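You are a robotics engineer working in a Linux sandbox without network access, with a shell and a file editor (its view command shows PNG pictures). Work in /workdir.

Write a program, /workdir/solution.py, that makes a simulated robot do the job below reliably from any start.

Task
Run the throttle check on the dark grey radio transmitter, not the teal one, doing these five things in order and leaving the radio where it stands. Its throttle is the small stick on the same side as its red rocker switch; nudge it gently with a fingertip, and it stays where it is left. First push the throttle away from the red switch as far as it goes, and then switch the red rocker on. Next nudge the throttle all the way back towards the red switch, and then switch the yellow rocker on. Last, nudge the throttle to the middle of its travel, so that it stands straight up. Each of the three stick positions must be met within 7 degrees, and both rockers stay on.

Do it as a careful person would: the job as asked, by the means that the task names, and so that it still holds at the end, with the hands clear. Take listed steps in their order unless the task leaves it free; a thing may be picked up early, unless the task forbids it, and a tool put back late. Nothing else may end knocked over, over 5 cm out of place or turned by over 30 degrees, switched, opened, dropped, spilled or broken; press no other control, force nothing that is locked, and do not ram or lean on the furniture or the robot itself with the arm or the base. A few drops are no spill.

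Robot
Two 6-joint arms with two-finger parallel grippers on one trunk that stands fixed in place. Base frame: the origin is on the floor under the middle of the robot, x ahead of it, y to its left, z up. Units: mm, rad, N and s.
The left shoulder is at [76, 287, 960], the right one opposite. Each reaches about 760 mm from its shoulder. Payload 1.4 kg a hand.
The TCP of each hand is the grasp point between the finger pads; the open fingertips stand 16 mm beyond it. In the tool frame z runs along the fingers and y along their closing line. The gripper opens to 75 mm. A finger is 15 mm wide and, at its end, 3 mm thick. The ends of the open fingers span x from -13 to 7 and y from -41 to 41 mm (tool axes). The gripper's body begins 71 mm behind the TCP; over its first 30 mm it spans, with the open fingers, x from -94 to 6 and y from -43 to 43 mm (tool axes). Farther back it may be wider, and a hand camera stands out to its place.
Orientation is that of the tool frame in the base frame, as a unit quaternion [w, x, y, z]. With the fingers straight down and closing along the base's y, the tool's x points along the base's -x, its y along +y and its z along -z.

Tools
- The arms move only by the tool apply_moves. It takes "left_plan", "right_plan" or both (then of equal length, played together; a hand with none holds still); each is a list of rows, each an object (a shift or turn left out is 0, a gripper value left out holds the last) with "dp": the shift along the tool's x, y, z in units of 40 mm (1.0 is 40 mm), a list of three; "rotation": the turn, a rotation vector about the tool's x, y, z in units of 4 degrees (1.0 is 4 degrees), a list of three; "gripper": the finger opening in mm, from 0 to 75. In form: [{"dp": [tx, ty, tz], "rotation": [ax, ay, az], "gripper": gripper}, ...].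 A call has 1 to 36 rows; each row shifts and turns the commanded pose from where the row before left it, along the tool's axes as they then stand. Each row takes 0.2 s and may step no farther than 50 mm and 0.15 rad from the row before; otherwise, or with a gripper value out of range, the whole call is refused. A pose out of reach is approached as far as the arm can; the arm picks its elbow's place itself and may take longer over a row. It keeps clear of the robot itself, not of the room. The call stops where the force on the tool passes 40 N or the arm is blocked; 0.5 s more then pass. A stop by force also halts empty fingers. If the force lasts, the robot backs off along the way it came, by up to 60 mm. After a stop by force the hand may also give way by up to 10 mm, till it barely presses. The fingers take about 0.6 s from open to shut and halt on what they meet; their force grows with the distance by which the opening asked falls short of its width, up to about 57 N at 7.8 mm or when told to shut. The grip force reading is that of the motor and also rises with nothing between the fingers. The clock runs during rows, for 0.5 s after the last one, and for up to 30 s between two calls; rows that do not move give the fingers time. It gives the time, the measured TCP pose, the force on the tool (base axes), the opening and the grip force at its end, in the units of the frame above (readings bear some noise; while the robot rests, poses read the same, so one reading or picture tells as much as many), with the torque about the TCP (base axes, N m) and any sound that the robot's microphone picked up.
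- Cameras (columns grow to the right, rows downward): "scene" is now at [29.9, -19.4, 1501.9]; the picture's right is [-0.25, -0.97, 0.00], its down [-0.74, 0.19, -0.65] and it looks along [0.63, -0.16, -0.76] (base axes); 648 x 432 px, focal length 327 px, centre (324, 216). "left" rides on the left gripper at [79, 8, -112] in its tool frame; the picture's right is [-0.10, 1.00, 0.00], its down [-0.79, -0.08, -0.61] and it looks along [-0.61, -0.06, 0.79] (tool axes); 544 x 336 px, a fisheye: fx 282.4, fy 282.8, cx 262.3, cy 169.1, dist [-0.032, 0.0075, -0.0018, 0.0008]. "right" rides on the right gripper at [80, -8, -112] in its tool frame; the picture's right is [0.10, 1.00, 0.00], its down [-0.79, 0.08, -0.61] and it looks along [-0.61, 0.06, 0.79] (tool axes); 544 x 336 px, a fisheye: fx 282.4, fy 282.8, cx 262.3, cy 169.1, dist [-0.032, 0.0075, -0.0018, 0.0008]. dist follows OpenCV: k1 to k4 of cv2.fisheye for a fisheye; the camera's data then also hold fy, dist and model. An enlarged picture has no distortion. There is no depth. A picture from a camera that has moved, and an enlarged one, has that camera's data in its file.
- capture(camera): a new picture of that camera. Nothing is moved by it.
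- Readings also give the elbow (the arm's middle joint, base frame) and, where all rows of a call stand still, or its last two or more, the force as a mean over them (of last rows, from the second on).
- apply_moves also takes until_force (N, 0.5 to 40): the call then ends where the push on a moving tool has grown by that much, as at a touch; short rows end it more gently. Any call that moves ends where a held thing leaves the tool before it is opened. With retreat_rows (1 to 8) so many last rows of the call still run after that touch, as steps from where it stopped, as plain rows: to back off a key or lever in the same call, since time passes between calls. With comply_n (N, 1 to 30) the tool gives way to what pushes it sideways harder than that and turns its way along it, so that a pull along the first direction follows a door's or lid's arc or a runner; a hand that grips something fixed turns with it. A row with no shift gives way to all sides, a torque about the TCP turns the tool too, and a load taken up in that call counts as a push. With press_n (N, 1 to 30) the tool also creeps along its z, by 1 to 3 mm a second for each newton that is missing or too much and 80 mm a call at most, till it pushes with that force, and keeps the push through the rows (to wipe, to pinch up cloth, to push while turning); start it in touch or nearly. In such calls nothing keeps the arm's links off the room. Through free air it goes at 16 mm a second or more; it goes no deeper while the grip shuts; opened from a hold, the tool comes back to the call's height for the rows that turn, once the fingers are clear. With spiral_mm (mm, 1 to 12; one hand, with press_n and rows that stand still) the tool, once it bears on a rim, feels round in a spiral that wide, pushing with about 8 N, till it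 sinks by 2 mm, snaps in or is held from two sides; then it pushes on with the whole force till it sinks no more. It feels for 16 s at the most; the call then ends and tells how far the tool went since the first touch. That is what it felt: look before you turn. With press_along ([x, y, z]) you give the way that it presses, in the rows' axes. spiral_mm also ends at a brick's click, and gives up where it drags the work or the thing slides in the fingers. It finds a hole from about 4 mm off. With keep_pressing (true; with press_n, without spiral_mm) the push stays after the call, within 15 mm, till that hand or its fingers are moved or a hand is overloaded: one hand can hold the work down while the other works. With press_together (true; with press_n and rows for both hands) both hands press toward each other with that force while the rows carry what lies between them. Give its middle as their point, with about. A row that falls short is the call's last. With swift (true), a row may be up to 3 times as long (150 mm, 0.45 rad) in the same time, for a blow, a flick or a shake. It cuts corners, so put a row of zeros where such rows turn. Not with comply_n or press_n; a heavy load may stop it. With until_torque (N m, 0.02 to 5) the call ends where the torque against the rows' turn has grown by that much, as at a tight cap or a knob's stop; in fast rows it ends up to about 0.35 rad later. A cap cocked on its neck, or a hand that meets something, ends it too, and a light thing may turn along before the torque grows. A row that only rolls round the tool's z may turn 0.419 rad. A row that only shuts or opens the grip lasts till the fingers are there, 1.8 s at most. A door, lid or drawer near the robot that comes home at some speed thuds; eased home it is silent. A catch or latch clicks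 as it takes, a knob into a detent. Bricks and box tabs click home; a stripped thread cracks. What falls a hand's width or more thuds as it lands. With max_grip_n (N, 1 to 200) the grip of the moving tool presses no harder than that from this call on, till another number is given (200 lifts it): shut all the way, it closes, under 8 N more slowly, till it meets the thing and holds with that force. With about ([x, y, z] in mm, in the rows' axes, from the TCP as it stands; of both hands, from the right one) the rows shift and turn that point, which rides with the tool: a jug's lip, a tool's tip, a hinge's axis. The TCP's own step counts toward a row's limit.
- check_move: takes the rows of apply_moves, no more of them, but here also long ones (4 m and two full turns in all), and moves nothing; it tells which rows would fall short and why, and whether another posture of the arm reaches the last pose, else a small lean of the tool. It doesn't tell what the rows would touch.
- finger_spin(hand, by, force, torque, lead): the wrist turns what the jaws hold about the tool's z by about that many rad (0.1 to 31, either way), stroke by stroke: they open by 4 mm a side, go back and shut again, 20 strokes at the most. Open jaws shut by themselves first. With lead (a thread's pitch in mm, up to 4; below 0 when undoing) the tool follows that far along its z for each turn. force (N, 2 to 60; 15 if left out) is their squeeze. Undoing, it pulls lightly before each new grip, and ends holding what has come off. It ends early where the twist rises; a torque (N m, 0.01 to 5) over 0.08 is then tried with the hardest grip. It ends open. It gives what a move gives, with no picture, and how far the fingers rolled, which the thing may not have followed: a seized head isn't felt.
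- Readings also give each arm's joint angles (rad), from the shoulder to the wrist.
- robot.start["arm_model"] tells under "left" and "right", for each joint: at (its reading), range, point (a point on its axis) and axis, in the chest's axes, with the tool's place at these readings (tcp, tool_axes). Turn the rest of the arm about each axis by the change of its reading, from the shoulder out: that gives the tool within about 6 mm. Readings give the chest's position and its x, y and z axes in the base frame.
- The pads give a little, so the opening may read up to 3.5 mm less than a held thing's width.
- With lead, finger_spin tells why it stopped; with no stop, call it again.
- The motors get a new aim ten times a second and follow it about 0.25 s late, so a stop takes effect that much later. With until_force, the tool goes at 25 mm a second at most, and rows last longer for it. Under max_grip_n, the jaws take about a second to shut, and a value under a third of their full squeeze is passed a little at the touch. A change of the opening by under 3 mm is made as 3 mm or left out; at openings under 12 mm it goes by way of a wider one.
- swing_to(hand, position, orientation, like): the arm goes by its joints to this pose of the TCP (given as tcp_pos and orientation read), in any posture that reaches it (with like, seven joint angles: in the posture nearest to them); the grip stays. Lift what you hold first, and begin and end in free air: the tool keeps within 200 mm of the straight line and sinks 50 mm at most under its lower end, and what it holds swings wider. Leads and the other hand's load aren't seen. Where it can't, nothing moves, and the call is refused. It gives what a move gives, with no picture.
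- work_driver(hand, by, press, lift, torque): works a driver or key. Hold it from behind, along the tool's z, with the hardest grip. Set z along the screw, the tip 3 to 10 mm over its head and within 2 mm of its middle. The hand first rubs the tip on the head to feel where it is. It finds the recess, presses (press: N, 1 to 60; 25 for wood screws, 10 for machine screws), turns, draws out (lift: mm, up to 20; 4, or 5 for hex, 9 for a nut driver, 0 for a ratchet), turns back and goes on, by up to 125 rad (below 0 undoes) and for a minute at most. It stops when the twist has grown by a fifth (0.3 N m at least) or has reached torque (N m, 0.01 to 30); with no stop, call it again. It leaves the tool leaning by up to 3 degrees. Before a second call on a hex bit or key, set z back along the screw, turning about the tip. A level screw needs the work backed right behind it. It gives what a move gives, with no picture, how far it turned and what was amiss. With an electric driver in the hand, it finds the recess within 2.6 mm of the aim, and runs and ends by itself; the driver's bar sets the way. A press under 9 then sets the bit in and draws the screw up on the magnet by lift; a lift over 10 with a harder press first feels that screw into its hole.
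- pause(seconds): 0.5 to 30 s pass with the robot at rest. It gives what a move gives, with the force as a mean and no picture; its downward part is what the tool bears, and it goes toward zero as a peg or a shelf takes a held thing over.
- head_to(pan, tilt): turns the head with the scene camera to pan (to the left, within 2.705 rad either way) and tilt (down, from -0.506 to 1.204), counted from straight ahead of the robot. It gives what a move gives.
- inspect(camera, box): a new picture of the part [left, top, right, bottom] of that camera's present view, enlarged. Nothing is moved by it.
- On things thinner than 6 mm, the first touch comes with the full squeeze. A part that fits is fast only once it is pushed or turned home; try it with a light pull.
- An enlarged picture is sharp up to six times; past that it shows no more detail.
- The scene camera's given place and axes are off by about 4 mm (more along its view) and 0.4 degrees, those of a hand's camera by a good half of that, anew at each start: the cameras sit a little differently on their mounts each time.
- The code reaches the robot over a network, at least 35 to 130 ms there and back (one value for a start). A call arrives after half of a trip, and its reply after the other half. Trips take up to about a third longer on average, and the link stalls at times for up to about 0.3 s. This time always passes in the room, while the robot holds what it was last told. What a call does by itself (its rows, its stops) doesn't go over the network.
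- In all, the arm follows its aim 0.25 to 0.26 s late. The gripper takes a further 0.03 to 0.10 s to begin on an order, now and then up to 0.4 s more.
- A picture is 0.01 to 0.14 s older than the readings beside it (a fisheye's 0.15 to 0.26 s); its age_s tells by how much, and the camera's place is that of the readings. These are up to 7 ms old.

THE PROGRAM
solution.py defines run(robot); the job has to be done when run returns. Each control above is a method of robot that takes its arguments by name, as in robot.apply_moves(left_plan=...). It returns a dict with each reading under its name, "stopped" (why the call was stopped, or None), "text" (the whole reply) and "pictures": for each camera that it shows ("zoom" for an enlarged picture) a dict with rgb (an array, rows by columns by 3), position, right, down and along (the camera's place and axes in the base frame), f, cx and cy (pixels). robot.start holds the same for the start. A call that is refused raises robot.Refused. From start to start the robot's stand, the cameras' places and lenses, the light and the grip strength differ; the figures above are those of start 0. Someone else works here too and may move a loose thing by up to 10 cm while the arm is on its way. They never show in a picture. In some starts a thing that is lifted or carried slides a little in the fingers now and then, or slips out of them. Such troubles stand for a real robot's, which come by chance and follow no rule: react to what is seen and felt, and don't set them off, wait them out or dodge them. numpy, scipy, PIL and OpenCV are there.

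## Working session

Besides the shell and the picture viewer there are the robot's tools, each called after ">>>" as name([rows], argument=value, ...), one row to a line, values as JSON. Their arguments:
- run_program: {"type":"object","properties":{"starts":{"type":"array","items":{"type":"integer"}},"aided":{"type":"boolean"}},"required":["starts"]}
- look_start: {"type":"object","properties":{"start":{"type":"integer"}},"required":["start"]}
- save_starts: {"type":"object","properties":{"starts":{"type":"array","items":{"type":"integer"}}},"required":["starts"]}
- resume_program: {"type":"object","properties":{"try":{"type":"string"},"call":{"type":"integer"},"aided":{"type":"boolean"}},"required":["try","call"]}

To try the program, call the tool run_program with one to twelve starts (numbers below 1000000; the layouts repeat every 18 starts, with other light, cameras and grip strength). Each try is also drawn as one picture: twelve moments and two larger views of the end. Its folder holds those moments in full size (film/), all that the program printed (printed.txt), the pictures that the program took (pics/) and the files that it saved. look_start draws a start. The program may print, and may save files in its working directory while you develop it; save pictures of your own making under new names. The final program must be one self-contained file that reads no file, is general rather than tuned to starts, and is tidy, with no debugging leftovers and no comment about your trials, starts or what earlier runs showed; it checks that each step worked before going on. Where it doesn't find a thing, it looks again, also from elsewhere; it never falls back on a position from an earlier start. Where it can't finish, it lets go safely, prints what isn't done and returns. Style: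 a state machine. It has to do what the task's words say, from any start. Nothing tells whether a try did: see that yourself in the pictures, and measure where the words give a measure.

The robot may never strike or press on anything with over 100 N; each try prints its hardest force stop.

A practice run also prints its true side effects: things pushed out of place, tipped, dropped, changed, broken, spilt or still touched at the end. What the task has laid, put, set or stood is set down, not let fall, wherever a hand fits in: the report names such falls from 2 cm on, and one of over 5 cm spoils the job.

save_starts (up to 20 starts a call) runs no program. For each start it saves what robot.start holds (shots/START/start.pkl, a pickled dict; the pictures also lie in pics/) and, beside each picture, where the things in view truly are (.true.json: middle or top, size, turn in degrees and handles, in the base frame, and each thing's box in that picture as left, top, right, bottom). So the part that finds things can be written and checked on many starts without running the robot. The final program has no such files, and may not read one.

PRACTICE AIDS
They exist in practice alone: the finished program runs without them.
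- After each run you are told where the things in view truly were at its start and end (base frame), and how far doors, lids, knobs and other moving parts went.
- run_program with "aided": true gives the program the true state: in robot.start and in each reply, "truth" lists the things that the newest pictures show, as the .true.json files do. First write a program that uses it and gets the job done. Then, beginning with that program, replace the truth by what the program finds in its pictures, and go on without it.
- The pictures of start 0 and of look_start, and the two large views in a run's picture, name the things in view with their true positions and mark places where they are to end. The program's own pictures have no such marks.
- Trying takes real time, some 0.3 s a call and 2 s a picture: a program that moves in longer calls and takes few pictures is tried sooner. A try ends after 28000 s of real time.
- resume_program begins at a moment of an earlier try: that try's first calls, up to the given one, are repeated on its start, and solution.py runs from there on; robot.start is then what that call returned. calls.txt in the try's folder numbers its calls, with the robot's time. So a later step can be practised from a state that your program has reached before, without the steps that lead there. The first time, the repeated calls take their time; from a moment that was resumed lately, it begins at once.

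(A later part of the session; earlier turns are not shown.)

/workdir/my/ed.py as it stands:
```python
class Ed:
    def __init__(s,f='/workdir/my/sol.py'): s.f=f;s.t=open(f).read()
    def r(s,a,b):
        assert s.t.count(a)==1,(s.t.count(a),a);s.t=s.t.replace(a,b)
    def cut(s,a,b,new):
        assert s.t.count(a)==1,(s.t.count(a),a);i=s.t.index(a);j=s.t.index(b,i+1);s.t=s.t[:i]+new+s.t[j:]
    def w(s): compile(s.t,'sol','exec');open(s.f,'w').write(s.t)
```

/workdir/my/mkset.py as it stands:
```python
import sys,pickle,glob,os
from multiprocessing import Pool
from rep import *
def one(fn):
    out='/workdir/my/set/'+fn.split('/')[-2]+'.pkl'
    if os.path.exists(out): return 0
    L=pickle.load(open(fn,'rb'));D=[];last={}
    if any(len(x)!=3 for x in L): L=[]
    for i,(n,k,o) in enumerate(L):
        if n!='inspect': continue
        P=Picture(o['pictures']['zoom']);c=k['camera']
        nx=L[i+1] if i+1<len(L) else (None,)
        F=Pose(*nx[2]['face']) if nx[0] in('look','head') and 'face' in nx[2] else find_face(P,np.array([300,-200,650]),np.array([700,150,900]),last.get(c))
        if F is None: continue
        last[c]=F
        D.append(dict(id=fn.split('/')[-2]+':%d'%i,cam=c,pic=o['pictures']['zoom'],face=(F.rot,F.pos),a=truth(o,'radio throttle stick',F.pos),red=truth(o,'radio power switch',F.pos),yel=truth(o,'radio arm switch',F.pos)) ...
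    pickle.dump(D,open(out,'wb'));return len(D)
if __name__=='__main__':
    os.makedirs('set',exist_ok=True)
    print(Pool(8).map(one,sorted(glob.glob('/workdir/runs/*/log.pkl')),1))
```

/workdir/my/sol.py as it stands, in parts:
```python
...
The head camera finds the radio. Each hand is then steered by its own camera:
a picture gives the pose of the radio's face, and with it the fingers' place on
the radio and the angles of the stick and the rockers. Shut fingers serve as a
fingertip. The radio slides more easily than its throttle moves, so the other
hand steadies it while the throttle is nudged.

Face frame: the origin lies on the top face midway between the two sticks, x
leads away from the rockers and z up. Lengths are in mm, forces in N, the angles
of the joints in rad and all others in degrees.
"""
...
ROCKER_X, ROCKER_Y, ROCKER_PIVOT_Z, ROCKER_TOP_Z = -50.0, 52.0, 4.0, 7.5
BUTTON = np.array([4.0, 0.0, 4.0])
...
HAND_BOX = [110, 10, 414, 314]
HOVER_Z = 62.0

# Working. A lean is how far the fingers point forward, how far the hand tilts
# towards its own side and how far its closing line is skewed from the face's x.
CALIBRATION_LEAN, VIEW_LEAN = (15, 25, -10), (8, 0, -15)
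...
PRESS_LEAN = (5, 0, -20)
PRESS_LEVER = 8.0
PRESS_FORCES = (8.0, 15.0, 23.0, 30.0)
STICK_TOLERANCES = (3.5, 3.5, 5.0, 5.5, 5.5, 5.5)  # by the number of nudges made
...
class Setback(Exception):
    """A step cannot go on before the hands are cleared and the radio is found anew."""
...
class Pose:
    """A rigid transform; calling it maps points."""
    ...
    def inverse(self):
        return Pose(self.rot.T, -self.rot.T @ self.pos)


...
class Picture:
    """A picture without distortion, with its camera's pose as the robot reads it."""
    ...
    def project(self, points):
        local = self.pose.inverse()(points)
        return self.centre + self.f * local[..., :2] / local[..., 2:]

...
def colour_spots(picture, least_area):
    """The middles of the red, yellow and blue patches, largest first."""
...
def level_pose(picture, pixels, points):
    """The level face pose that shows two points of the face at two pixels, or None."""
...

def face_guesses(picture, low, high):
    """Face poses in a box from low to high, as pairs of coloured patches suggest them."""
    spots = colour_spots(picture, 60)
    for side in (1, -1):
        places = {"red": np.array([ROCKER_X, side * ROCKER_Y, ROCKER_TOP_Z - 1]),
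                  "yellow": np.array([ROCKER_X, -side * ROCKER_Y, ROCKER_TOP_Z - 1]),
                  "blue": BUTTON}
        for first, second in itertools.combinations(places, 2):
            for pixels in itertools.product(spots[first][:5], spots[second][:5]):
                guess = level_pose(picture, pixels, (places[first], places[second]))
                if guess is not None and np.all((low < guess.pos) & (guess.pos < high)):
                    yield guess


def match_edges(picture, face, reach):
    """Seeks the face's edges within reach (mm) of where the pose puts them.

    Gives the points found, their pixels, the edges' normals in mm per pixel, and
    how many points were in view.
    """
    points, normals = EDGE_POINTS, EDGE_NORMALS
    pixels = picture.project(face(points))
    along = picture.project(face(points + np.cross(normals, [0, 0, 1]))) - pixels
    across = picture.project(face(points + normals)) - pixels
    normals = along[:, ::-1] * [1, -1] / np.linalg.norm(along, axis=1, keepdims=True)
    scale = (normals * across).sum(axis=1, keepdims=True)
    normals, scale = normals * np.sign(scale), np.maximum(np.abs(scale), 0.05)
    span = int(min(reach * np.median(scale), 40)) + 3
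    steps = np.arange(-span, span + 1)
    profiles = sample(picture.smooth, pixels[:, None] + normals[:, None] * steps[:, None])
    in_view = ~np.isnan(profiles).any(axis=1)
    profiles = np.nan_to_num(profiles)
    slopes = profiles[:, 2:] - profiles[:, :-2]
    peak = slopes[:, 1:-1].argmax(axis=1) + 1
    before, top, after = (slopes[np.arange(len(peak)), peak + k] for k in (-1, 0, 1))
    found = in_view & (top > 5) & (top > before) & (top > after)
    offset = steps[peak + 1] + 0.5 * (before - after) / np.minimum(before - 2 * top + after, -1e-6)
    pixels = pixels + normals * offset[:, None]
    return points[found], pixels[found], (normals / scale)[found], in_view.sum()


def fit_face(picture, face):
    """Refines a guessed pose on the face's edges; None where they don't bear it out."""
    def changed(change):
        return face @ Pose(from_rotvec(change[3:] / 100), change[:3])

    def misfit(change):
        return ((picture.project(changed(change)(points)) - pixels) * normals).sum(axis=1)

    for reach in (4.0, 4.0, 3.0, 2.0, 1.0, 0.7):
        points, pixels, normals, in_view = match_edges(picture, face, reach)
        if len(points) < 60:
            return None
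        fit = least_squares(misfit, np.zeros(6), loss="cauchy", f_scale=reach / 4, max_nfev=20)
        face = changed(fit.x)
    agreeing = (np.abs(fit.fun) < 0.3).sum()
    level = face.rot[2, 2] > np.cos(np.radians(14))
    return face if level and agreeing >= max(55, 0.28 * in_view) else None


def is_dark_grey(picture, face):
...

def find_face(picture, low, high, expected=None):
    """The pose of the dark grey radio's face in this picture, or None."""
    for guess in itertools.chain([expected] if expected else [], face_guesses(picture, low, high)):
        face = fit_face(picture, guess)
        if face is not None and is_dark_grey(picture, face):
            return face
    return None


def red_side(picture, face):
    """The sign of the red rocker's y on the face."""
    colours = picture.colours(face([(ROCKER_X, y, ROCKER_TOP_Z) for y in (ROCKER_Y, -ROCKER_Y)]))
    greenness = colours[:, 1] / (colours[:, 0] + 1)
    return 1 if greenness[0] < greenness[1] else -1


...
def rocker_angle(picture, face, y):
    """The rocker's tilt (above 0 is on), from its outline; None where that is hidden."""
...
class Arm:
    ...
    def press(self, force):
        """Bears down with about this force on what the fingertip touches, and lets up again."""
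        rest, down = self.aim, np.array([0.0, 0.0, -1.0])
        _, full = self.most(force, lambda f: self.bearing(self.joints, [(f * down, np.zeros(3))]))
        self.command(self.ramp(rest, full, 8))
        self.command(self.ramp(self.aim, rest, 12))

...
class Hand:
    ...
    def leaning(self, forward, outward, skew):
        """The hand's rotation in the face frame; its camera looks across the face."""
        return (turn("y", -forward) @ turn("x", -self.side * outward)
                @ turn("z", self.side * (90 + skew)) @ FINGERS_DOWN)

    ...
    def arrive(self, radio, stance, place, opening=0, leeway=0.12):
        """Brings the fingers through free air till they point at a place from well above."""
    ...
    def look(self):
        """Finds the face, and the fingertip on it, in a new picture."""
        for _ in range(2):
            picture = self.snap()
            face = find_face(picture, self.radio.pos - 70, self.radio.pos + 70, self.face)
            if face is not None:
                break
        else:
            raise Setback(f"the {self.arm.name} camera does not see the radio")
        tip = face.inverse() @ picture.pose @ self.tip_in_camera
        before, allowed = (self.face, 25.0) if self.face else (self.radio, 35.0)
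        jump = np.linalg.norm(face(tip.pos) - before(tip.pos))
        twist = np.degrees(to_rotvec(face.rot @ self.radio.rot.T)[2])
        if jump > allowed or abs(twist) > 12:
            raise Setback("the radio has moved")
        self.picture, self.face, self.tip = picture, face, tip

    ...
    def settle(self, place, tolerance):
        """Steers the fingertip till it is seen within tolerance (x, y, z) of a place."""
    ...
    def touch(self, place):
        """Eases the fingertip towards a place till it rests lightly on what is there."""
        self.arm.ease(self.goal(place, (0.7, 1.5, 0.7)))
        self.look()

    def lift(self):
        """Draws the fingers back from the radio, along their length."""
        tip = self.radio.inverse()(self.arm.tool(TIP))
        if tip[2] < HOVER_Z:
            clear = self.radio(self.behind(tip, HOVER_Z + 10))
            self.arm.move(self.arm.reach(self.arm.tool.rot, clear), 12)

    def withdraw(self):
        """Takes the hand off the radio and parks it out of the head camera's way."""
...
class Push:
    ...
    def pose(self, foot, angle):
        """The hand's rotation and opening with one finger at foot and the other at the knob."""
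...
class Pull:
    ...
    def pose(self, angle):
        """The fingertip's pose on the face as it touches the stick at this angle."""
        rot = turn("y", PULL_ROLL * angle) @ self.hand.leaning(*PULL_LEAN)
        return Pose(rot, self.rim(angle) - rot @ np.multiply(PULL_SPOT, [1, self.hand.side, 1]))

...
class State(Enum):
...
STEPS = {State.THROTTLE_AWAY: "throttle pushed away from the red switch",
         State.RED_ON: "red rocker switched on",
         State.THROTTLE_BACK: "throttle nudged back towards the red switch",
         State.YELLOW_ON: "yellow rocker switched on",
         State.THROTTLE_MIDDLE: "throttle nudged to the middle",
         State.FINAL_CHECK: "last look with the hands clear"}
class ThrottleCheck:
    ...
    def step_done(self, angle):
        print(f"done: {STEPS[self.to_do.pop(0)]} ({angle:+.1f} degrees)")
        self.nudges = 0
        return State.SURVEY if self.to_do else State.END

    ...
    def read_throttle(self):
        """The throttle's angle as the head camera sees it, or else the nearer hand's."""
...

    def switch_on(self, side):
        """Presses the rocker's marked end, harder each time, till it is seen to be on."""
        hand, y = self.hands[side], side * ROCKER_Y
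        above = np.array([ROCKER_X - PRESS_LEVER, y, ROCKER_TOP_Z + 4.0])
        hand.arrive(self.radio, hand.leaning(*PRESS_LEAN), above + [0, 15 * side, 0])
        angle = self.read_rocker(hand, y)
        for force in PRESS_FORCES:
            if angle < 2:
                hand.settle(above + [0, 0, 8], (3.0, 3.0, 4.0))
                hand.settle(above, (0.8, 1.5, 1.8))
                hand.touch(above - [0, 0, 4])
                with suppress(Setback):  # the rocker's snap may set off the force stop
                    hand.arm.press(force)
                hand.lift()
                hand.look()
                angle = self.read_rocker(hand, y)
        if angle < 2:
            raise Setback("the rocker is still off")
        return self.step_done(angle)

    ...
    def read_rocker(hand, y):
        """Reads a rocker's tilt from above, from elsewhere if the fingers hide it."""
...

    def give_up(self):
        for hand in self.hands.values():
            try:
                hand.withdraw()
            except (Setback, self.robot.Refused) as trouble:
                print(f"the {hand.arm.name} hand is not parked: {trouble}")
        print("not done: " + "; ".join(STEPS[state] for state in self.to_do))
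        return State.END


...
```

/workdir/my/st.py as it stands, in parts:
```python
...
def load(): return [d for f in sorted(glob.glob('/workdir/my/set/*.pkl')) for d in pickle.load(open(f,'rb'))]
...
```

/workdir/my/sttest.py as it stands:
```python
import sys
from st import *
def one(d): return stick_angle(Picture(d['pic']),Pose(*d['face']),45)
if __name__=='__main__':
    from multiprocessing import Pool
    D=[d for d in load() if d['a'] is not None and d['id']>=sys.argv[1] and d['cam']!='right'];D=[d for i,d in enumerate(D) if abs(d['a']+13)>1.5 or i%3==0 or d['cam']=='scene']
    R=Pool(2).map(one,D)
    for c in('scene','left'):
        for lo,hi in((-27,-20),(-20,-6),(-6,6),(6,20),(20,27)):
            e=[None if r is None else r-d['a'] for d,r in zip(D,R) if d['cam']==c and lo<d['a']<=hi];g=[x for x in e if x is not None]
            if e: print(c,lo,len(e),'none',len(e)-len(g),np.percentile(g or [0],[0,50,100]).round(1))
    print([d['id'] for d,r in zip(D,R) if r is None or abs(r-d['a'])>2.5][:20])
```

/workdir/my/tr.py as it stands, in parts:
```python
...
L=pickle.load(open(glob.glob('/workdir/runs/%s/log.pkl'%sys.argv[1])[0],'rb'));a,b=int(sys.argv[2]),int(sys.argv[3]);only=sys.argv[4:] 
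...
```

>>> run_program(starts=[1,2,3,4], aided=true)

```text
start 1: the program ran to its end; ended at 252 s after 218 calls; force stops 0; side effects: none; picture: runs/026_start1/film.png
truly, at the start (base frame, mm): radio throttle stick middle [485.0, -5.0, 800.0], turned to -13.0 degrees (shut -26.0, open 26.0); radio power switch middle [442.0, 2.0, 783.0], turned to -7.0 degrees (shut -7.0, open 7.0); radio arm switch middle [442.0, -102.0, 783.0], turned to -7.0 degrees (shut -7.0, open 7.0); radio roll stick middle [492.0, -95.0, 801.0], turned to 0.0 degrees (shut -26.0, open 26.0); radio power switch middle [442.0, -298.0, 783.0], turned to -7.0 degrees (shut -7.0, open 7.0); battery pack middle [420.0, 150.0, 759.0], turned 0.0 degrees; radio bind button middle [496.0, -50.0, 781.0], slid to -0.0 (shut 0.0, open 3.0); radio transmitter middle [483.0, -50.0, 759.0], turned -90.0 degrees; radio throttle stick middle [479.0, -305.0, 797.0], turned to -26.0 degrees (shut -26.0, open 26.0); radio bind button middle [496.0, -350.0, 781.0], slid to -0.0 (shut 0.0, open 3.0); radio transmitter middle [483.0, -350.0, 759.0], turned -90.0 degrees; radio arm switch middle [442.0, -402.0, 783.0], turned to -7.0 degrees (shut -7.0, open 7.0); radio roll stick middle [492.0, -395.0, 801.0], turned to 0.0 degrees (shut -26.0, open 26.0); sign stand middle [423.0, 350.0, 781.0], turned -90.0 degrees; battery pack middle [560.0, 150.0, 762.0], turned -6.0 degrees
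truly, at the end (base frame, mm): radio throttle stick middle [498.0, -5.0, 801.0], turned to 1.7 degrees (shut -26.0, open 26.0); radio power switch middle [447.0, 2.0, 783.0], turned to 7.0 degrees (shut -7.0, open 7.0); radio arm switch middle [446.0, -102.0, 783.0], turned to 7.0 degrees (shut -7.0, open 7.0); radio power switch middle [442.0, -298.0, 783.0], turned to -7.0 degrees (shut -7.0, open 7.0); sign stand middle [423.0, 350.0, 781.0], turned -90.0 degrees; radio throttle stick middle [479.0, -305.0, 797.0], turned to -26.0 degrees (shut -26.0, open 26.0); radio arm switch middle [442.0, -402.0, 783.0], turned to -7.0 degrees (shut -7.0, open 7.0); radio roll stick middle [492.0, -395.0, 801.0], turned to 0.0 degrees (shut -26.0, open 26.0); battery pack middle [420.0, 150.0, 759.0], turned 0.0 degrees; radio transmitter middle [483.0, -350.0, 759.0], turned -90.0 degrees; radio roll stick middle [496.0, -95.0, 801.0], turned to -0.1 degrees (shut -26.0, open 26.0); radio transmitter middle [488.0, -50.0, 759.0], turned -90.0 degrees; radio bind button middle [501.0, -50.0, 781.0], slid to -0.0 (shut 0.0, open 3.0); battery pack middle [560.0, 150.0, 762.0], turned -6.0 degrees; video goggles middle [627.0, 309.0, 789.0], turned -80.0 degrees
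truly, parts that move: radio throttle stick turns from -26 (shut) to 26 (open) degrees: -13 at the start, -13 to 14.7 on the way, 14.7 at the end; radio power switch turns from -7 (shut) to 7 (open) degrees: -7 at the start, -7 to -7 on the way, -7 at the end; radio arm switch turns from -7 (shut) to 7 (open) degrees: -7 at the start, -7 to -7 on the way, -7 at the end; radio roll stick turns from -26 (shut) to 26 (open) degrees: 0 at the start, 0 to 0 on the way, 0 at the end; radio power switch turns from -7 (shut) to 7 (open) degrees: -7 at the start, -7 to -7 on the way, -7 at the end; radio bind button slides from 0 (shut) to 3 (open) mm: -0 at the start, -0 to -0 on the way, -0 at the end; radio throttle stick turns from -26 (shut) to 26 (open) degrees: -26 at the start, -26 to -26 on the way, -26 at the end; radio arm switch turns from -7 (shut) to 7 (open) degrees: -7 at the start, -7 to -7 on the way, -7 at the end
done: throttle pushed away from the red switch (+26.0 degrees)
done: red rocker switched on (+6.5 degrees)
done: throttle nudged back towards the red switch (-26.0 degrees)
done: yellow rocker switched on (+6.5 degrees)
THROTTLE_MIDDLE: the right camera does not see the radio
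done: throttle nudged to the middle (+1.4 degrees)
done: last look with the hands clear (+1.8 degrees)

start 2: the program ran to its end; ended at 293 s after 231 calls; force stops 0; side effects: none; picture: runs/026_start2/film.png
truly, at the start (base frame, mm): radio power switch middle [442.0, 52.0, 783.0], turned to -7.0 degrees (shut -7.0, open 7.0); radio arm switch middle [442.0, -52.0, 783.0], turned to -7.0 degrees (shut -7.0, open 7.0); battery pack middle [420.0, 200.0, 759.0], turned 0.0 degrees; radio power switch middle [442.0, -248.0, 783.0], turned to -7.0 degrees (shut -7.0, open 7.0); radio throttle stick middle [479.0, -255.0, 797.0], turned to -26.0 degrees (shut -26.0, open 26.0); radio roll stick middle [492.0, -45.0, 801.0], turned to 0.0 degrees (shut -26.0, open 26.0); radio transmitter middle [483.0, 0.0, 759.0], turned -90.0 degrees; radio arm switch middle [442.0, -352.0, 783.0], turned to -7.0 degrees (shut -7.0, open 7.0); radio bind button middle [496.0, -300.0, 781.0], slid to -0.0 (shut 0.0, open 3.0); radio transmitter middle [483.0, -300.0, 759.0], turned -90.0 degrees; radio roll stick middle [492.0, -345.0, 801.0], turned to 0.0 degrees (shut -26.0, open 26.0); battery pack middle [560.0, 200.0, 762.0], turned -6.0 degrees; sign stand middle [423.0, 400.0, 781.0], turned -90.0 degrees
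truly, at the end (base frame, mm): radio throttle stick middle [484.0, 45.0, 797.0], turned to -26.0 degrees (shut -26.0, open 26.0); radio power switch middle [448.0, 53.0, 783.0], turned to 7.0 degrees (shut -7.0, open 7.0); radio arm switch middle [446.0, -51.0, 783.0], turned to 7.0 degrees (shut -7.0, open 7.0); radio power switch middle [442.0, -248.0, 783.0], turned to -7.0 degrees (shut -7.0, open 7.0); radio arm switch middle [442.0, -352.0, 783.0], turned to -7.0 degrees (shut -7.0, open 7.0); radio throttle stick middle [479.0, -255.0, 797.0], turned to -26.0 degrees (shut -26.0, open 26.0); sign stand middle [423.0, 400.0, 781.0], turned -90.0 degrees; radio roll stick middle [492.0, -345.0, 801.0], turned to 0.0 degrees (shut -26.0, open 26.0); battery pack middle [420.0, 200.0, 759.0], turned 0.0 degrees; radio transmitter middle [483.0, -300.0, 759.0], turned -90.0 degrees; radio bind button middle [496.0, -300.0, 781.0], slid to -0.0 (shut 0.0, open 3.0); radio roll stick middle [496.0, -45.0, 801.0], turned to 0.0 degrees (shut -26.0, open 26.0); battery pack middle [560.0, 200.0, 762.0], turned -6.0 degrees; video goggles middle [627.0, 359.0, 789.0], turned -80.0 degrees; radio transmitter middle [488.0, 0.0, 759.0], turned -91.0 degrees; radio bind button middle [501.0, 0.0, 781.0], slid to -0.0 (shut 0.0, open 3.0)
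truly, parts that move: radio power switch turns from -7 (shut) to 7 (open) degrees: -7 at the start, -7 to -7 on the way, -7 at the end; radio arm switch turns from -7 (shut) to 7 (open) degrees: -7 at the start, -7 to -7 on the way, -7 at the end; radio power switch turns from -7 (shut) to 7 (open) degrees: -7 at the start, -7 to -7 on the way, -7 at the end; radio throttle stick turns from -26 (shut) to 26 (open) degrees: -26 at the start, -26 to -26 on the way, -26 at the end; radio roll stick turns from -26 (shut) to 26 (open) degrees: 0 at the start, 0 to 0 on the way, 0 at the end; radio arm switch turns from -7 (shut) to 7 (open) degrees: -7 at the start, -7 to -7 on the way, -7 at the end; radio bind button slides from 0 (shut) to 3 (open) mm: -0 at the start, -0 to -0 on the way, -0 at the end; radio roll stick turns from -26 (shut) to 26 (open) degrees: 0 at the start, 0 to 0 on the way, 0 at the end
done: throttle pushed away from the red switch (+26.0 degrees)
done: red rocker switched on (+7.0 degrees)
done: throttle nudged back towards the red switch (-26.0 degrees)
done: yellow rocker switched on (+6.5 degrees)
THROTTLE_MIDDLE: the right camera does not see the radio
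THROTTLE_MIDDLE: the right camera does not see the radio
THROTTLE_MIDDLE: the right camera does not see the radio
not done: throttle nudged to the middle; last look with the hands clear

start 3: the program ran to its end; ended at 237 s after 193 calls; force stops 0; side effects: none; picture: runs/026_start3/film.png
truly, at the start (base frame, mm): radio throttle stick middle [535.0, 45.0, 800.0], turned to -13.0 degrees (shut -26.0, open 26.0); radio power switch middle [492.0, 52.0, 783.0], turned to -7.0 degrees (shut -7.0, open 7.0); radio arm switch middle [492.0, -52.0, 783.0], turned to -7.0 degrees (shut -7.0, open 7.0); battery pack middle [470.0, 200.0, 759.0], turned 0.0 degrees; radio power switch middle [492.0, -248.0, 783.0], turned to -7.0 degrees (shut -7.0, open 7.0); radio roll stick middle [542.0, -45.0, 801.0], turned to 0.0 degrees (shut -26.0, open 26.0); radio transmitter middle [533.0, 0.0, 759.0], turned -90.0 degrees; radio throttle stick middle [529.0, -255.0, 797.0], turned to -26.0 degrees (shut -26.0, open 26.0); sign stand middle [473.0, 400.0, 781.0], turned -90.0 degrees; battery pack middle [610.0, 200.0, 762.0], turned -6.0 degrees; radio arm switch middle [492.0, -352.0, 783.0], turned to -7.0 degrees (shut -7.0, open 7.0); radio transmitter middle [533.0, -300.0, 759.0], turned -90.0 degrees; radio bind button middle [546.0, -300.0, 781.0], slid to -0.0 (shut 0.0, open 3.0); radio roll stick middle [542.0, -345.0, 801.0], turned to 0.0 degrees (shut -26.0, open 26.0)
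truly, at the end (base frame, mm): radio throttle stick middle [547.0, 45.0, 801.0], turned to 0.6 degrees (shut -26.0, open 26.0); radio power switch middle [497.0, 53.0, 783.0], turned to 7.0 degrees (shut -7.0, open 7.0); radio arm switch middle [496.0, -51.0, 783.0], turned to 7.0 degrees (shut -7.0, open 7.0); radio arm switch middle [492.0, -352.0, 783.0], turned to -7.0 degrees (shut -7.0, open 7.0); radio power switch middle [492.0, -248.0, 783.0], turned to -7.0 degrees (shut -7.0, open 7.0); sign stand middle [473.0, 400.0, 781.0], turned -90.0 degrees; radio throttle stick middle [529.0, -255.0, 797.0], turned to -26.0 degrees (shut -26.0, open 26.0); battery pack middle [470.0, 200.0, 759.0], turned 0.0 degrees; radio roll stick middle [542.0, -345.0, 801.0], turned to 0.0 degrees (shut -26.0, open 26.0); radio transmitter middle [533.0, -300.0, 759.0], turned -90.0 degrees; radio bind button middle [546.0, -300.0, 781.0], slid to -0.0 (shut 0.0, open 3.0); radio roll stick middle [546.0, -45.0, 801.0], turned to -0.0 degrees (shut -26.0, open 26.0); battery pack middle [610.0, 200.0, 762.0], turned -6.0 degrees
truly, parts that move: radio throttle stick turns from -26 (shut) to 26 (open) degrees: -13 at the start, -13 to 19.6 on the way, 19.6 at the end; radio power switch turns from -7 (shut) to 7 (open) degrees: -7 at the start, -7 to -7 on the way, -7 at the end; radio arm switch turns from -7 (shut) to 7 (open) degrees: -7 at the start, -7 to -7 on the way, -7 at the end; radio power switch turns from -7 (shut) to 7 (open) degrees: -7 at the start, -7 to -7 on the way, -7 at the end; radio roll stick turns from -26 (shut) to 26 (open) degrees: 0 at the start, 0 to 0 on the way, 0 at the end; radio throttle stick turns from -26 (shut) to 26 (open) degrees: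 -26 at the start, -26 to -26 on the way, -26 at the end; radio arm switch turns from -7 (shut) to 7 (open) degrees: -7 at the start, -7 to -7 on the way, -7 at the end; radio bind button slides from 0 (shut) to 3 (open) mm: -0 at the start, -0 to -0 on the way, -0 at the end
done: throttle pushed away from the red switch (+26.0 degrees)
done: red rocker switched on (+7.0 degrees)
done: throttle nudged back towards the red switch (-26.0 degrees)
done: yellow rocker switched on (+7.0 degrees)
done: throttle nudged to the middle (+0.6 degrees)
done: last look with the hands clear (+0.6 degrees)

start 4: the program ran to its end; ended at 300 s after 227 calls; force stops 1, the hardest at 40 N; side effects: none; picture: runs/026_start4/film.png
truly, at the start (base frame, mm): radio throttle stick middle [485.0, -5.0, 800.0], turned to -13.0 degrees (shut -26.0, open 26.0); radio power switch middle [442.0, 2.0, 783.0], turned to -7.0 degrees (shut -7.0, open 7.0); radio arm switch middle [442.0, -102.0, 783.0], turned to -7.0 degrees (shut -7.0, open 7.0); battery pack middle [420.0, 150.0, 759.0], turned 0.0 degrees; radio roll stick middle [492.0, -95.0, 801.0], turned to 0.0 degrees (shut -26.0, open 26.0); radio transmitter middle [483.0, -50.0, 759.0], turned -90.0 degrees; radio power switch middle [442.0, -298.0, 783.0], turned to -7.0 degrees (shut -7.0, open 7.0); radio throttle stick middle [479.0, -305.0, 797.0], turned to -26.0 degrees (shut -26.0, open 26.0); sign stand middle [423.0, 350.0, 781.0], turned -90.0 degrees; battery pack middle [560.0, 150.0, 762.0], turned -6.0 degrees; radio transmitter middle [483.0, -350.0, 759.0], turned -90.0 degrees; radio bind button middle [496.0, -350.0, 781.0], slid to -0.0 (shut 0.0, open 3.0); radio arm switch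 middle [442.0, -402.0, 783.0], turned to -7.0 degrees (shut -7.0, open 7.0); radio roll stick middle [492.0, -395.0, 801.0], turned to 0.0 degrees (shut -26.0, open 26.0)
truly, at the end (base frame, mm): radio throttle stick middle [485.0, -4.0, 797.0], turned to -26.0 degrees (shut -26.0, open 26.0); radio power switch middle [449.0, 4.0, 783.0], turned to 7.0 degrees (shut -7.0, open 7.0); radio arm switch middle [447.0, -100.0, 783.0], turned to 7.0 degrees (shut -7.0, open 7.0); radio power switch middle [442.0, -298.0, 783.0], turned to -7.0 degrees (shut -7.0, open 7.0); sign stand middle [423.0, 350.0, 781.0], turned -90.0 degrees; radio throttle stick middle [479.0, -305.0, 797.0], turned to -26.0 degrees (shut -26.0, open 26.0); radio arm switch middle [442.0, -402.0, 783.0], turned to -7.0 degrees (shut -7.0, open 7.0); radio transmitter middle [483.0, -350.0, 759.0], turned -90.0 degrees; radio bind button middle [496.0, -350.0, 781.0], slid to -0.0 (shut 0.0, open 3.0); battery pack middle [420.0, 150.0, 759.0], turned 0.0 degrees; radio roll stick middle [497.0, -94.0, 801.0], turned to 0.0 degrees (shut -26.0, open 26.0); radio transmitter middle [489.0, -49.0, 759.0], turned -91.0 degrees; radio bind button middle [502.0, -49.0, 781.0], slid to -0.0 (shut 0.0, open 3.0); battery pack middle [560.0, 150.0, 762.0], turned -6.0 degrees; video goggles middle [627.0, 309.0, 789.0], turned -80.0 degrees
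truly, parts that move: radio throttle stick turns from -26 (shut) to 26 (open) degrees: -13 at the start, -13 to 26 on the way, 26 at the end; radio power switch turns from -7 (shut) to 7 (open) degrees: -7 at the start, -7 to -7 on the way, -7 at the end; radio arm switch turns from -7 (shut) to 7 (open) degrees: -7 at the start, -7 to -7 on the way, -7 at the end; radio roll stick turns from -26 (shut) to 26 (open) degrees: 0 at the start, 0 to 0 on the way, 0 at the end; radio power switch turns from -7 (shut) to 7 (open) degrees: -7 at the start, -7 to -7 on the way, -7 at the end; radio throttle stick turns from -26 (shut) to 26 (open) degrees: -26 at the start, -26 to -26 on the way, -26 at the end; radio bind button slides from 0 (shut) to 3 (open) mm: -0 at the start, -0 to -0 on the way, -0 at the end; radio arm switch turns from -7 (shut) to 7 (open) degrees: -7 at the start, -7 to -7 on the way, -7 at the end
done: throttle pushed away from the red switch (+26.0 degrees)
done: red rocker switched on (+6.5 degrees)
done: throttle nudged back towards the red switch (-26.0 degrees)
done: yellow rocker switched on (+7.5 degrees)
THROTTLE_MIDDLE: the right camera does not see the radio
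THROTTLE_MIDDLE: the right camera does not see the radio
THROTTLE_MIDDLE: the right camera does not see the radio
not done: throttle nudged to the middle; last look with the hands clear
```

```bash
cd /workdir/my && python3 sm.py 025
```

```text
025_start0 drift5 settle3 17:H-13.4/-13.0 push(n9 ->26 N27 slip0 h33-36 y3) 74:H26.0/26.0 click7 112:H26.0/26.0 pull(n13 F20 up0..4 y1 dr7) 208:H-25.8/-25.3 225:STOP[limit at 40 N ] click0 226:SB
026_start1 drift5 settle3 17:H-13.4/-13.0 push(n9 ->26 N31 slip1 h33-35 y3) 74:H26.0/26.0 click8 109:H26.0/26.0 pull(n15 F22 up-0..1 y2 dr7) 215:H-26.0/-26.0 click7 244:H-26.0/-26.0 261:SB 269:H-26.0/-26.0 push(n8 ->1 N27 slip-0 h34-36 y3) 325:H1.4/1.7
026_start2 drift4 settle5 19:H-13.4/None push(n9 ->26 N27 slip-1 h33-35 y3) 76:H26.0/26.0 click6 108:H26.0/26.0 pull(n11 F12 up-3..-1 y1 dr6) 190:H-26.0/-26.0 click13 260:H-26.0/-26.0 277:SB 285:H-26.0/-26.0 302:SB 310:H-26.0/-26.0 327:SB
026_start3 drift3 settle4 15:H-13.8/-13.0 push(n9 ->27 N27 slip-1 h33-36 y3) 72:H26.0/26.0 click5 111:H26.0/26.0 pull(n12 F13 up1..3 y1 dr5) 196:H-26.0/-26.0 click8 235:H-26.0/-26.0 push(n7 ->1 N27 slip-1 h34-36 y3) 287:H0.6/0.6
026_start4 drift5 settle3 21:H-13.4/-13.0 push(n9 ->26 N27 slip-1 h33-35 y3) 78:H26.0/26.0 click7 110:H26.0/26.0 pull(n12 F15 up-1..-1 y1 dr4) 202:H-26.0/-26.0 242:STOP[limit at 40 N ] click1 243:SB 255:H-26.0/-26.0 272:SB 280:H-26.0/-26.0 297:SB 305:H-26.0/-26.0 322:SB
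```

```bash
cd /workdir/my && python3 tr.py 026_start2 190 280 | cut -c1-90; cat > pics.py <<'E'
import sys,pickle,cv2,numpy as np
ims=[]
for a in sys.argv[1:]:
    r,i=a.split(':');L=pickle.load(open('/workdir/runs/%s/log.pkl'%r,'rb'));i=int(i)
    while L[i][0]!='inspect': i-=1
    im=L[i][2]['pictures']['zoom']['rgb'];ims.append(cv2.resize(im,(380*im.shape[1]//im.shape[0],380),interpolation=cv2.INTER_AREA))
cv2.imwrite('/workdir/my/m.png',np.hstack(ims)[...,::-1])
E
python3 pics.py 026_start2:271 026_start2:277 026_start4:272 026_start3:270
```

```text
190 head -26.0 -26.0 @486 1 -90
197 r arri -64 -67 57 e -6.3 0.0 45.8 r2   -   486 1 -90 0
200 r sett -58 -53 18 e 0.2 -1.2 -1.7 r0 -26.0 486 1 -90 0
203 r sett -60 -52 10 e -2.2 -0.1 -1.8 r4   -   486 1 -90 0
206 r sett -59 -52 10 e -1.4 0.1 -1.6 r5   -   486 1 -90 0
209 r sett -59 -52 10 e -1.3 0.2 -1.4 r5   -   486 1 -90 0
212 r sett -59 -53 11 e -0.7 -0.5 -0.2 r6 -26.0 486 1 -90 0
215 r touc -57 -51 9 e 0.9 1.2 2.0 r1   -   486 1 -90 0
220 r swit -63 -51 68  r0 -26.0 486 1 -90 0
223 r sett -59 -65 62 e -0.6 2.1 0.2 r0   -   486 1 -90 0
226 r sett -56 -55 20 e 2.0 -3.5 0.1 r1 -26.0 486 1 -90 0
229 r sett -59 -51 19 e -1.2 0.9 -0.7 r1 -26.0 486 1 -90 0
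232 r sett -61 -54 10 e -2.5 -1.6 -1.7 r1   -   486 1 -90 0
235 r sett -61 -54 10 e -2.8 -1.6 -1.8 r4   -   486 1 -90 0
238 r sett -55 -51 14 e 2.7 1.3 2.6 r1 -26.0 486 1 -90 0
241 r sett -56 -51 13 e 2.0 0.9 1.3 r2 -26.0 486 1 -90 0
244 r sett -58 -52 12 e -0.1 -0.0 0.5 r5   -   486 1 -90 0
247 r touc -59 -52 10 e -0.7 0.2 2.3 r3   -   486 1 -90 0
252 r swit -65 -52 68  r2 -26.0 486 1 -90 0
255 r sett -60 -64 63 e -1.8 2.8 0.7 r0   -   486 1 -90 0
260 head -26.0 -26.0 @486 1 -90
264 r arri -65 2 54 e -35.3 -28.0 53.2 r2 -26.0 486 1 -90 0
267 r sett -52 25 34 e -1.4 -0.4 -1.0 r0 -26.0 486 1 -90 0
270 r sett -41 33 14 e -1.0 -0.4 0.4 r0 -26.0 486 1 -90 0
273 r touc -41 34 9 e 0.1 1.2 1.7 r4 -26.0 486 1 -90 0
277 SETBACK the right camera does not see the radio
```

View /workdir/my/m.png

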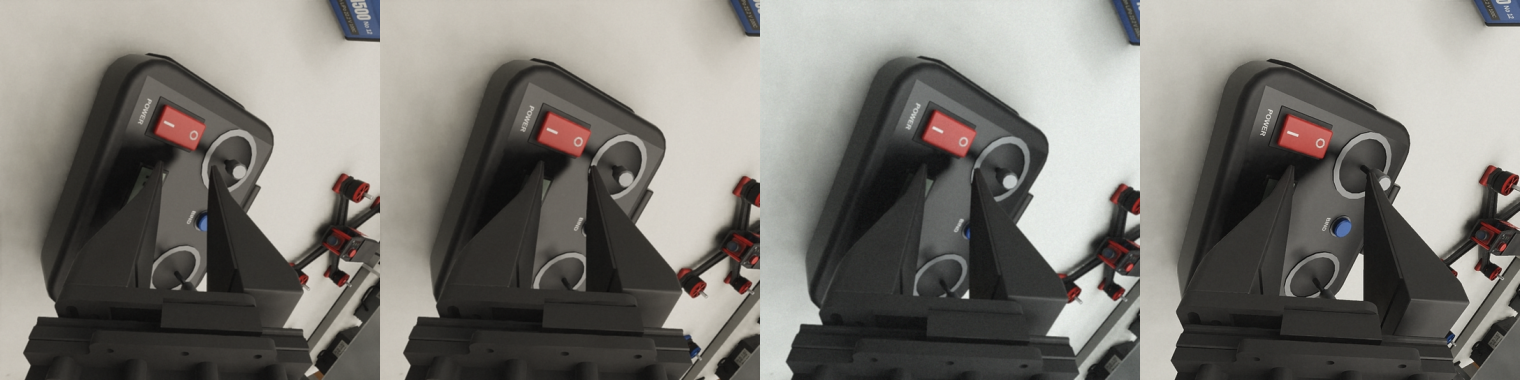

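```bash
cd /workdir/my && python3 - <<'E'
from ed import *
e=Ed()
e.cut('def face_guesses(','def match_edges(','''def face_guesses(picture, expected):
    """Rough face poses: the expected ones, and those that coloured patches suggest."""
    yield from expected
    spots = colour_spots(picture, 60)
    for side in (1, -1):
        places = {"red": np.array([ROCKER_X, side * ROCKER_Y, ROCKER_TOP_Z - 1]),
                  "yellow": np.array([ROCKER_X, -side * ROCKER_Y, ROCKER_TOP_Z - 1]),
                  "blue": BUTTON}
        for first, second in itertools.combinations(places, 2):
            for pixels in itertools.product(spots[first][:5], spots[second][:5]):
                yield level_pose(picture, pixels, (places[first], places[second]))
        for face, name in itertools.product(expected, places):
            sight = face(places[name]) - picture.pose.pos
            for ray in map(picture.ray, spots[name][:3]):
                shift = ray * np.linalg.norm(sight) / np.linalg.norm(ray) - sight
                yield Pose(face.rot, face.pos + shift)


''')
e.cut('def find_face(','def red_side(','''def find_face(picture, low, high, expected=()):
    """The pose of the dark grey radio's face within a box from low to high, or None."""
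    for guess in face_guesses(picture, expected):
        if guess is not None and np.all((low < guess.pos) & (guess.pos < high)):
            face = fit_face(picture, guess)
            if face is not None and is_dark_grey(picture, face):
                return face
    return None


''')
e.r('''            face = find_face(picture, self.radio.pos - 70, self.radio.pos + 70, self.face)
''','''            expected = [self.face or self.radio]
            if self.face:  # a hand that is held by the radio stays on it, whatever the arm reads
                expected.append(picture.pose @ self.tip_in_camera @ self.tip.inverse())
            face = find_face(picture, self.radio.pos - 70, self.radio.pos + 70, expected)
''')
e.w()
E
sed -i 's/np.array(\[700,150,900\]),last.get(c))/np.array([700,150,900]),[last[c]] if c in last else [])/' mkset.py
cat > fq.py <<'E'
# replays every hand look of some runs; reports the fit's support and the spread between accepted fits from all guesses
import sys,pickle,glob,sol
from sol import *
def support(P,F):
    pts,pix,nr,iv=match_edges(P,F,.7);return (np.abs(((P.project(F(pts))-pix)*nr).sum(1))<.3).sum(),iv
def one(fn):
    L=pickle.load(open(fn,'rb'));last={};R=[]
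    for i,(n,k,o) in enumerate(L):
        if n=='head': last={};radio=Pose(*o['face'])
        if n=='inspect' and k['camera']!='scene' and i+1<len(L) and (L[i+1][0] in('look','setback')):
            P=Picture(o['pictures']['zoom']);c=k['camera']
            ex=[last[c][0],P.pose@last[c][1]] if c in last else [radio]
            Fs=[F for g in face_guesses(P,ex) if g is not None and np.abs(g.pos-radio.pos).max()<70 and (F:=fit_face(P,g)) is not None and is_dark_grey(P,F)]
            if not Fs: R.append((fn.split('/')[-2],i,0,0,0,0,0));continue
            s=[support(P,F) for F in Fs];b=int(np.argmax([x[0] for x in s]));tip=P.pose([0,-17,147])
            dv=[np.linalg.norm(F.inverse()(tip)-Fs[b].inverse()(tip)) for F in Fs]
            R.append((fn.split('/')[-2],i,len(Fs),int(s[0][0]),round(float(s[0][0]/s[0][1]),2),round(float(dv[0]),1),round(float(max(dv)),1)))
            if L[i+1][0]=='look': last[c]=(Fs[0],P.pose.inverse()@Fs[0])
    return R
if __name__=='__main__':
    from multiprocessing import Pool
    R=sum(Pool(2).map(one,sorted(glob.glob('/workdir/runs/%s*/log.pkl'%sys.argv[1])),1),[])
    print(len(R),'weakest',sorted(R,key=lambda r:r[4])[:6]);print('first off',sorted(R,key=lambda r:-r[5])[:6]);print('any off',sorted(R,key=lambda r:-r[6])[:4])
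E
time OMP_NUM_THREADS=1 python3 fq.py 026
```

```text
281 weakest [('026_start3', 202, 5, 56, 0.31, 26.0, 26.0), ('026_start3', 205, 5, 69, 0.35, 9.0, 9.0), ('026_start2', 272, 2, 134, 0.49, 0.0, 0.0), ('026_start4', 321, 5, 137, 0.5, 0.0, 0.0), ('026_start1', 284, 9, 139, 0.51, 0.0, 0.0), ('026_start2', 276, 3, 139, 0.51, 0.0, 0.0)]
first off [('026_start3', 202, 5, 56, 0.31, 26.0, 26.0), ('026_start3', 205, 5, 69, 0.35, 9.0, 9.0), ('026_start1', 20, 7, 208, 0.76, 0.0, 0.0), ('026_start1', 23, 8, 200, 0.74, 0.0, 0.0), ('026_start1', 26, 8, 181, 0.67, 0.0, 0.0), ('026_start1', 29, 9, 171, 0.63, 0.0, 0.0)]
any off [('026_start3', 202, 5, 56, 0.31, 26.0, 26.0), ('026_start3', 58, 12, 198, 0.73, 0.0, 10.0), ('026_start4', 228, 9, 170, 0.93, 0.0, 9.2), ('026_start3', 205, 5, 69, 0.35, 9.0, 9.0)]
real	0m39.916s
user	1m16.463s
sys	0m0.294s
```

```bash
cd /workdir/my && python3 - <<'E'
from ed import *
e=Ed()
e.r('''    """Refines a guessed pose on the face's edges; None where they don't bear it out."""
''','''    """Refines a guessed pose on the face's edges; gives it with the share that bears it out."""
''')
e.r('''        if len(points) < 60:
            return None
''','''        if len(points) < 60:
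            return face, 0.0
''')
e.r('''    agreeing = (np.abs(fit.fun) < 0.3).sum()
    level = face.rot[2, 2] > np.cos(np.radians(14))
    return face if level and agreeing >= max(55, 0.28 * in_view) else None
''','''    return face, (np.abs(fit.fun) < 0.3).sum() / max(in_view, 170)
''')
e.cut('''    for guess in face_guesses(picture, expected):
        if guess is not''','def red_side(','''    best, best_support = None, 0.36
    for guess in face_guesses(picture, expected):
        if guess is None or not np.all((low < guess.pos) & (guess.pos < high)):
            continue
        face, support = fit_face(picture, guess)
        level = face.rot[2, 2] > np.cos(np.radians(14))
        if support > best_support and level and is_dark_grey(picture, face):
            best, best_support = face, support
        if best_support > 0.65:
            break
    return best


''')
e.w()
E
cat > fq.py <<'E'
import sys,pickle,glob,sol
from sol import *
def one(fn):
    L=pickle.load(open(fn,'rb'));last={};R=[];radio=None
    for i,(n,k,o) in enumerate(L):
        if n=='head': last={};radio=Pose(*o['face'])
        if n=='inspect' and radio and i+1<len(L) and (L[i+1][0] in('look','setback','head')):
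            P=Picture(o['pictures']['zoom']);c=k['camera']
            ex=[last[c][0],P.pose@last[c][1]] if c in last else [] if c=='scene' else [radio]
            Fs=[fit_face(P,g) for g in face_guesses(P,ex) if g is not None and np.abs(g.pos-radio.pos).max()<70]
            Fs=[x for x in Fs if x[0].rot[2,2]>.97 and is_dark_grey(P,x[0])]
            if not Fs: R.append((fn.split('/')[-2],i,0,0));continue
            B,s=max(Fs,key=lambda x:x[1]);tip=P.pose([0,-17,147]) if c!='scene' else radio.pos
            R.append((fn.split('/')[-2],i,round(float(s),2),round(float(max([x[1] for x in Fs if np.linalg.norm(x[0].inverse()(tip)-B.inverse()(tip))>1.5] or [0])),2)))
            if L[i+1][0]=='look': last[c]=(B,P.pose.inverse()@B)
    return R
if __name__=='__main__':
    from multiprocessing import Pool
    R=sum(Pool(2).map(one,sorted(glob.glob('/workdir/runs/%s*/log.pkl'%sys.argv[1])),1),[])
    print(len(R),'weakest',sorted(R,key=lambda r:r[2])[:5]);print('strongest false',sorted(R,key=lambda r:-r[3])[:5])
E
OMP_NUM_THREADS=1 python3 fq.py 026; python3 mock.py | tail -1; python3 tr.py 026_start3 196 235 | cut -c1-60;  python3 tr.py 026_start4 202 250 | cut -c1-60
```

```text
304 weakest [('026_start2', 272, 0.5, 0.25), ('026_start1', 284, 0.51, 0.0), ('026_start2', 276, 0.51, 0.0), ('026_start2', 297, 0.51, 0.0), ('026_start4', 296, 0.51, 0.21)]
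strongest false [('026_start4', 228, 0.93, 0.44), ('026_start4', 136, 0.65, 0.38), ('026_start3', 134, 0.67, 0.32), ('026_start3', 202, 0.93, 0.31), ('026_start4', 258, 0.9, 0.31)]
done: last look with the hands clear (+0.9 degrees)
196 head -26.0 -26.0 
203 r arri -59 -69 71 e -1.1 -2.3 59.6 r1 -26.0 536 0 -90 0
206 r sett -57 -53 20 e 1.2 -1.4 0.1 r0 -26.0 536 0 -90 0
209 r sett -59 -52 10 e -0.7 0.5 -1.8 r0 -26.0 536 0 -90 0
212 r sett -59 -52 10 e -1.0 0.3 -1.6 r0 -26.0 536 0 -90 0
215 r sett -59 -52 11 e -0.9 0.0 -0.8 r0 -26.0 536 0 -90 0
218 r sett -57 -51 12 e 0.7 0.5 0.3 r1 -26.0 536 0 -90 0
221 r touc -57 -51 10 e 1.1 0.6 2.0 r2 -26.0 536 0 -90 0
226 r swit -64 -54 81  r2 -26.0 536 0 -90 0
229 r sett -60 -66 59 e -2.5 1.4 -2.6 r0 -26.0 536 0 -90 0
235 head -26.0 -26.0 
202 head -26.0 -26.0 @485 -49 -90
209 r arri -56 -69 67 e 1.9 -1.7 55.5 r6 -26.0 485 -49 -90 0
212 r sett -58 -53 18 e -0.1 -0.8 -1.7 r0 -26.0 485 -49 -90 
215 r sett -59 -51 10 e -0.9 0.5 -1.6 r4 -26.0 485 -49 -90 0
218 r sett -59 -52 11 e -0.6 0.3 -0.7 r4 -26.0 485 -49 -90 0
221 r touc -57 -52 10 e 0.6 -0.5 2.2 r6 -26.0 485 -49 -90 0
226 r swit -61 -54 79  r6 -26.0 485 -49 -90 0
229 r sett -59 -65 61 e -1.0 1.7 -1.3 r0 -26.0 485 -49 -90 0
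232 r sett -58 -55 19 e 0.4 -2.6 -0.4 r0 -26.0 485 -49 -90 0
235 r sett -59 -52 10 e -1.3 -0.5 -1.4 r0 -26.0 485 -49 -90 
238 r sett -58 -52 11 e -0.2 -0.2 -0.4 r1 -26.0 485 -49 -90 
241 r touc -57 -51 10 e 1.1 1.4 2.2 r3 -26.0 485 -49 -90 0
243 SETBACK stopped in row 6 (right hand): the force on the 
246 r swit -65 -52 75  r3 -26.0 485 -49 -90 0
249 r sett -61 -66 60 e -3.3 0.7 -2.2 r1 -26.0 485 -49 -90 0
```

```bash
cd /workdir/my && python3 mkset.py >/dev/null; cat > rktest.py <<'E'
import sys
from st import *
def one(d): return [rocker_angle(Picture(d['pic']),Pose(*d['face']),y) for y in(52,-52)]
if __name__=='__main__':
    from multiprocessing import Pool
    D=[d for d in load() if d['id']>=sys.argv[1] and d['cam']=='scene']
    R=Pool(2).map(one,D)
    for j,k in enumerate(('red','yel')):
        for s in(-1,1):
            e=[r[j] for d,r in zip(D,R) if d[k] is not None and d[k]*s>0];g=[x for x in e if x is not None]
            print(k,s,len(e),'none',len(e)-len(g),np.percentile(g or [0],[0,10,50,90,100]).round(1))
E
python3 rktest.py 0; python3 sttest.py 025
```

```text
red -1 42 none 0 [-9.5 -9.  -6.5 -5.5 -5. ]
red 1 29 none 0 [3.  3.5 4.5 6.6 7.5]
yel -1 58 none 7 [-7.5 -6.5 -3.  -1.5 -1. ]
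yel 1 13 none 0 [4.5 4.7 5.5 8.4 9. ]
scene -27 19 none 0 [-0.5  0.   0. ]
scene -20 5 none 0 [-0.8 -0.4 -0.4]
scene -6 4 none 0 [-0.3 -0.   0.1]
scene 20 15 none 0 [0. 0. 0.]
left -27 10 none 1 [-0.3  0.3  0.7]
left -20 9 none 0 [-0.5 -0.4  0.5]
left -6 3 none 0 [-0.3  0.1  2.1]
left 6 4 none 0 [-1.2  0.5  3.7]
left 20 113 none 0 [-1.4  0.   1.4]
['026_start1:190', '026_start3:181']
```

```bash
cd /workdir/my && python3 - <<'E'
from ed import *
e=Ed()
e.cut('''    def switch_on(self, side):''','''    def give_up(self):''','''    def read_rocker(self, side):
        """A rocker's tilt as the nearer hand sees it, from elsewhere if the fingers hide it."""
        hand, y = self.hands[side], side * ROCKER_Y
        for dx, dy in ROCKER_VIEWS:
            place = np.array([PRESS_X + dx, y + side * dy, HOVER_Z])
            hand.arrive(self.radio, hand.leaning(*PRESS_LEAN), place)
            angle = rocker_angle(hand.picture, hand.face, y)
            if angle is not None:
                return angle
        raise Setback("the rocker cannot be made out")

    def switch_on(self, side):
        """Presses the rocker's marked end, harder each time, till it is seen to be on."""
        hand, forces = self.hands[side], list(PRESS_FORCES)
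        spot, up = np.array([PRESS_X, side * ROCKER_Y, ROCKER_TOP_Z]), np.array([0.0, 0.0, 1.0])
        while (angle := self.read_rocker(side)) < ROCKER_ON:
            if not forces:
                raise Setback("the rocker is still off")
            hand.settle(spot + 14 * up, (3.0, 3.0, 4.0))
            hand.settle(spot + 5.5 * up, (1.0, 1.5, 2.0))
            hand.touch(spot + up)
            with suppress(Setback):  # the rocker's snap may set off the force stop
                hand.arm.press(forces.pop(0))
            hand.lift()
        return self.step_done(angle)

    def final_check(self):
        """Makes sure that both rockers are still on and the throttle still stands upright."""
        steps = list(STEPS)
        for side, step in ((self.side, State.RED_ON), (-self.side, State.YELLOW_ON)):
            from_afar = rocker_angle(*self.overview, side * ROCKER_Y) or 0.0
            if from_afar < ROCKER_ON and self.read_rocker(side) < ROCKER_ON:
                self.to_do = steps[steps.index(step) - 1:]
                raise Setback("a rocker has gone off again")
            self.hands[side].withdraw()
        angle = self.read_throttle()
        if abs(angle) > STICK_TOLERANCES[-1]:
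            self.to_do.insert(0, State.THROTTLE_MIDDLE)
            raise Setback("the throttle no longer stands upright")
        return self.step_done(angle)

''')
e.r('''PRESS_LEVER = 8.0
''','''PRESS_X = ROCKER_X - 8.0  # the rocker's marked end
''')
e.r('''HOVER_Z = 62.0
''','''HOVER_Z = 62.0
ROCKER_VIEWS = [(0, 15), (-20, 30), (20, 30), (0, 45)]  # forward and outward of the rocker
ROCKER_ON = 2.5  # the least tilt of a rocker that is on
''')
e.cut('''a picture gives the pose of the radio's face''','''Face frame:''','''a picture gives the pose of the radio's face, and with it the fingers' place on
the radio and the angles of the stick and the rockers. The radio slides more
easily than its throttle moves, so it is steadied while a fingertip nudges the
stick: by the same hand's other finger for a nudge away from the rockers, and by
the other hand for a nudge towards them. Each step is checked by sight before
the next one begins.

''')
e.w()
E
python3 mock.py | tail -1 && cat sol.py dev.py > ../solution.py
```

```text
done: last look with the hands clear (+0.9 degrees)
```

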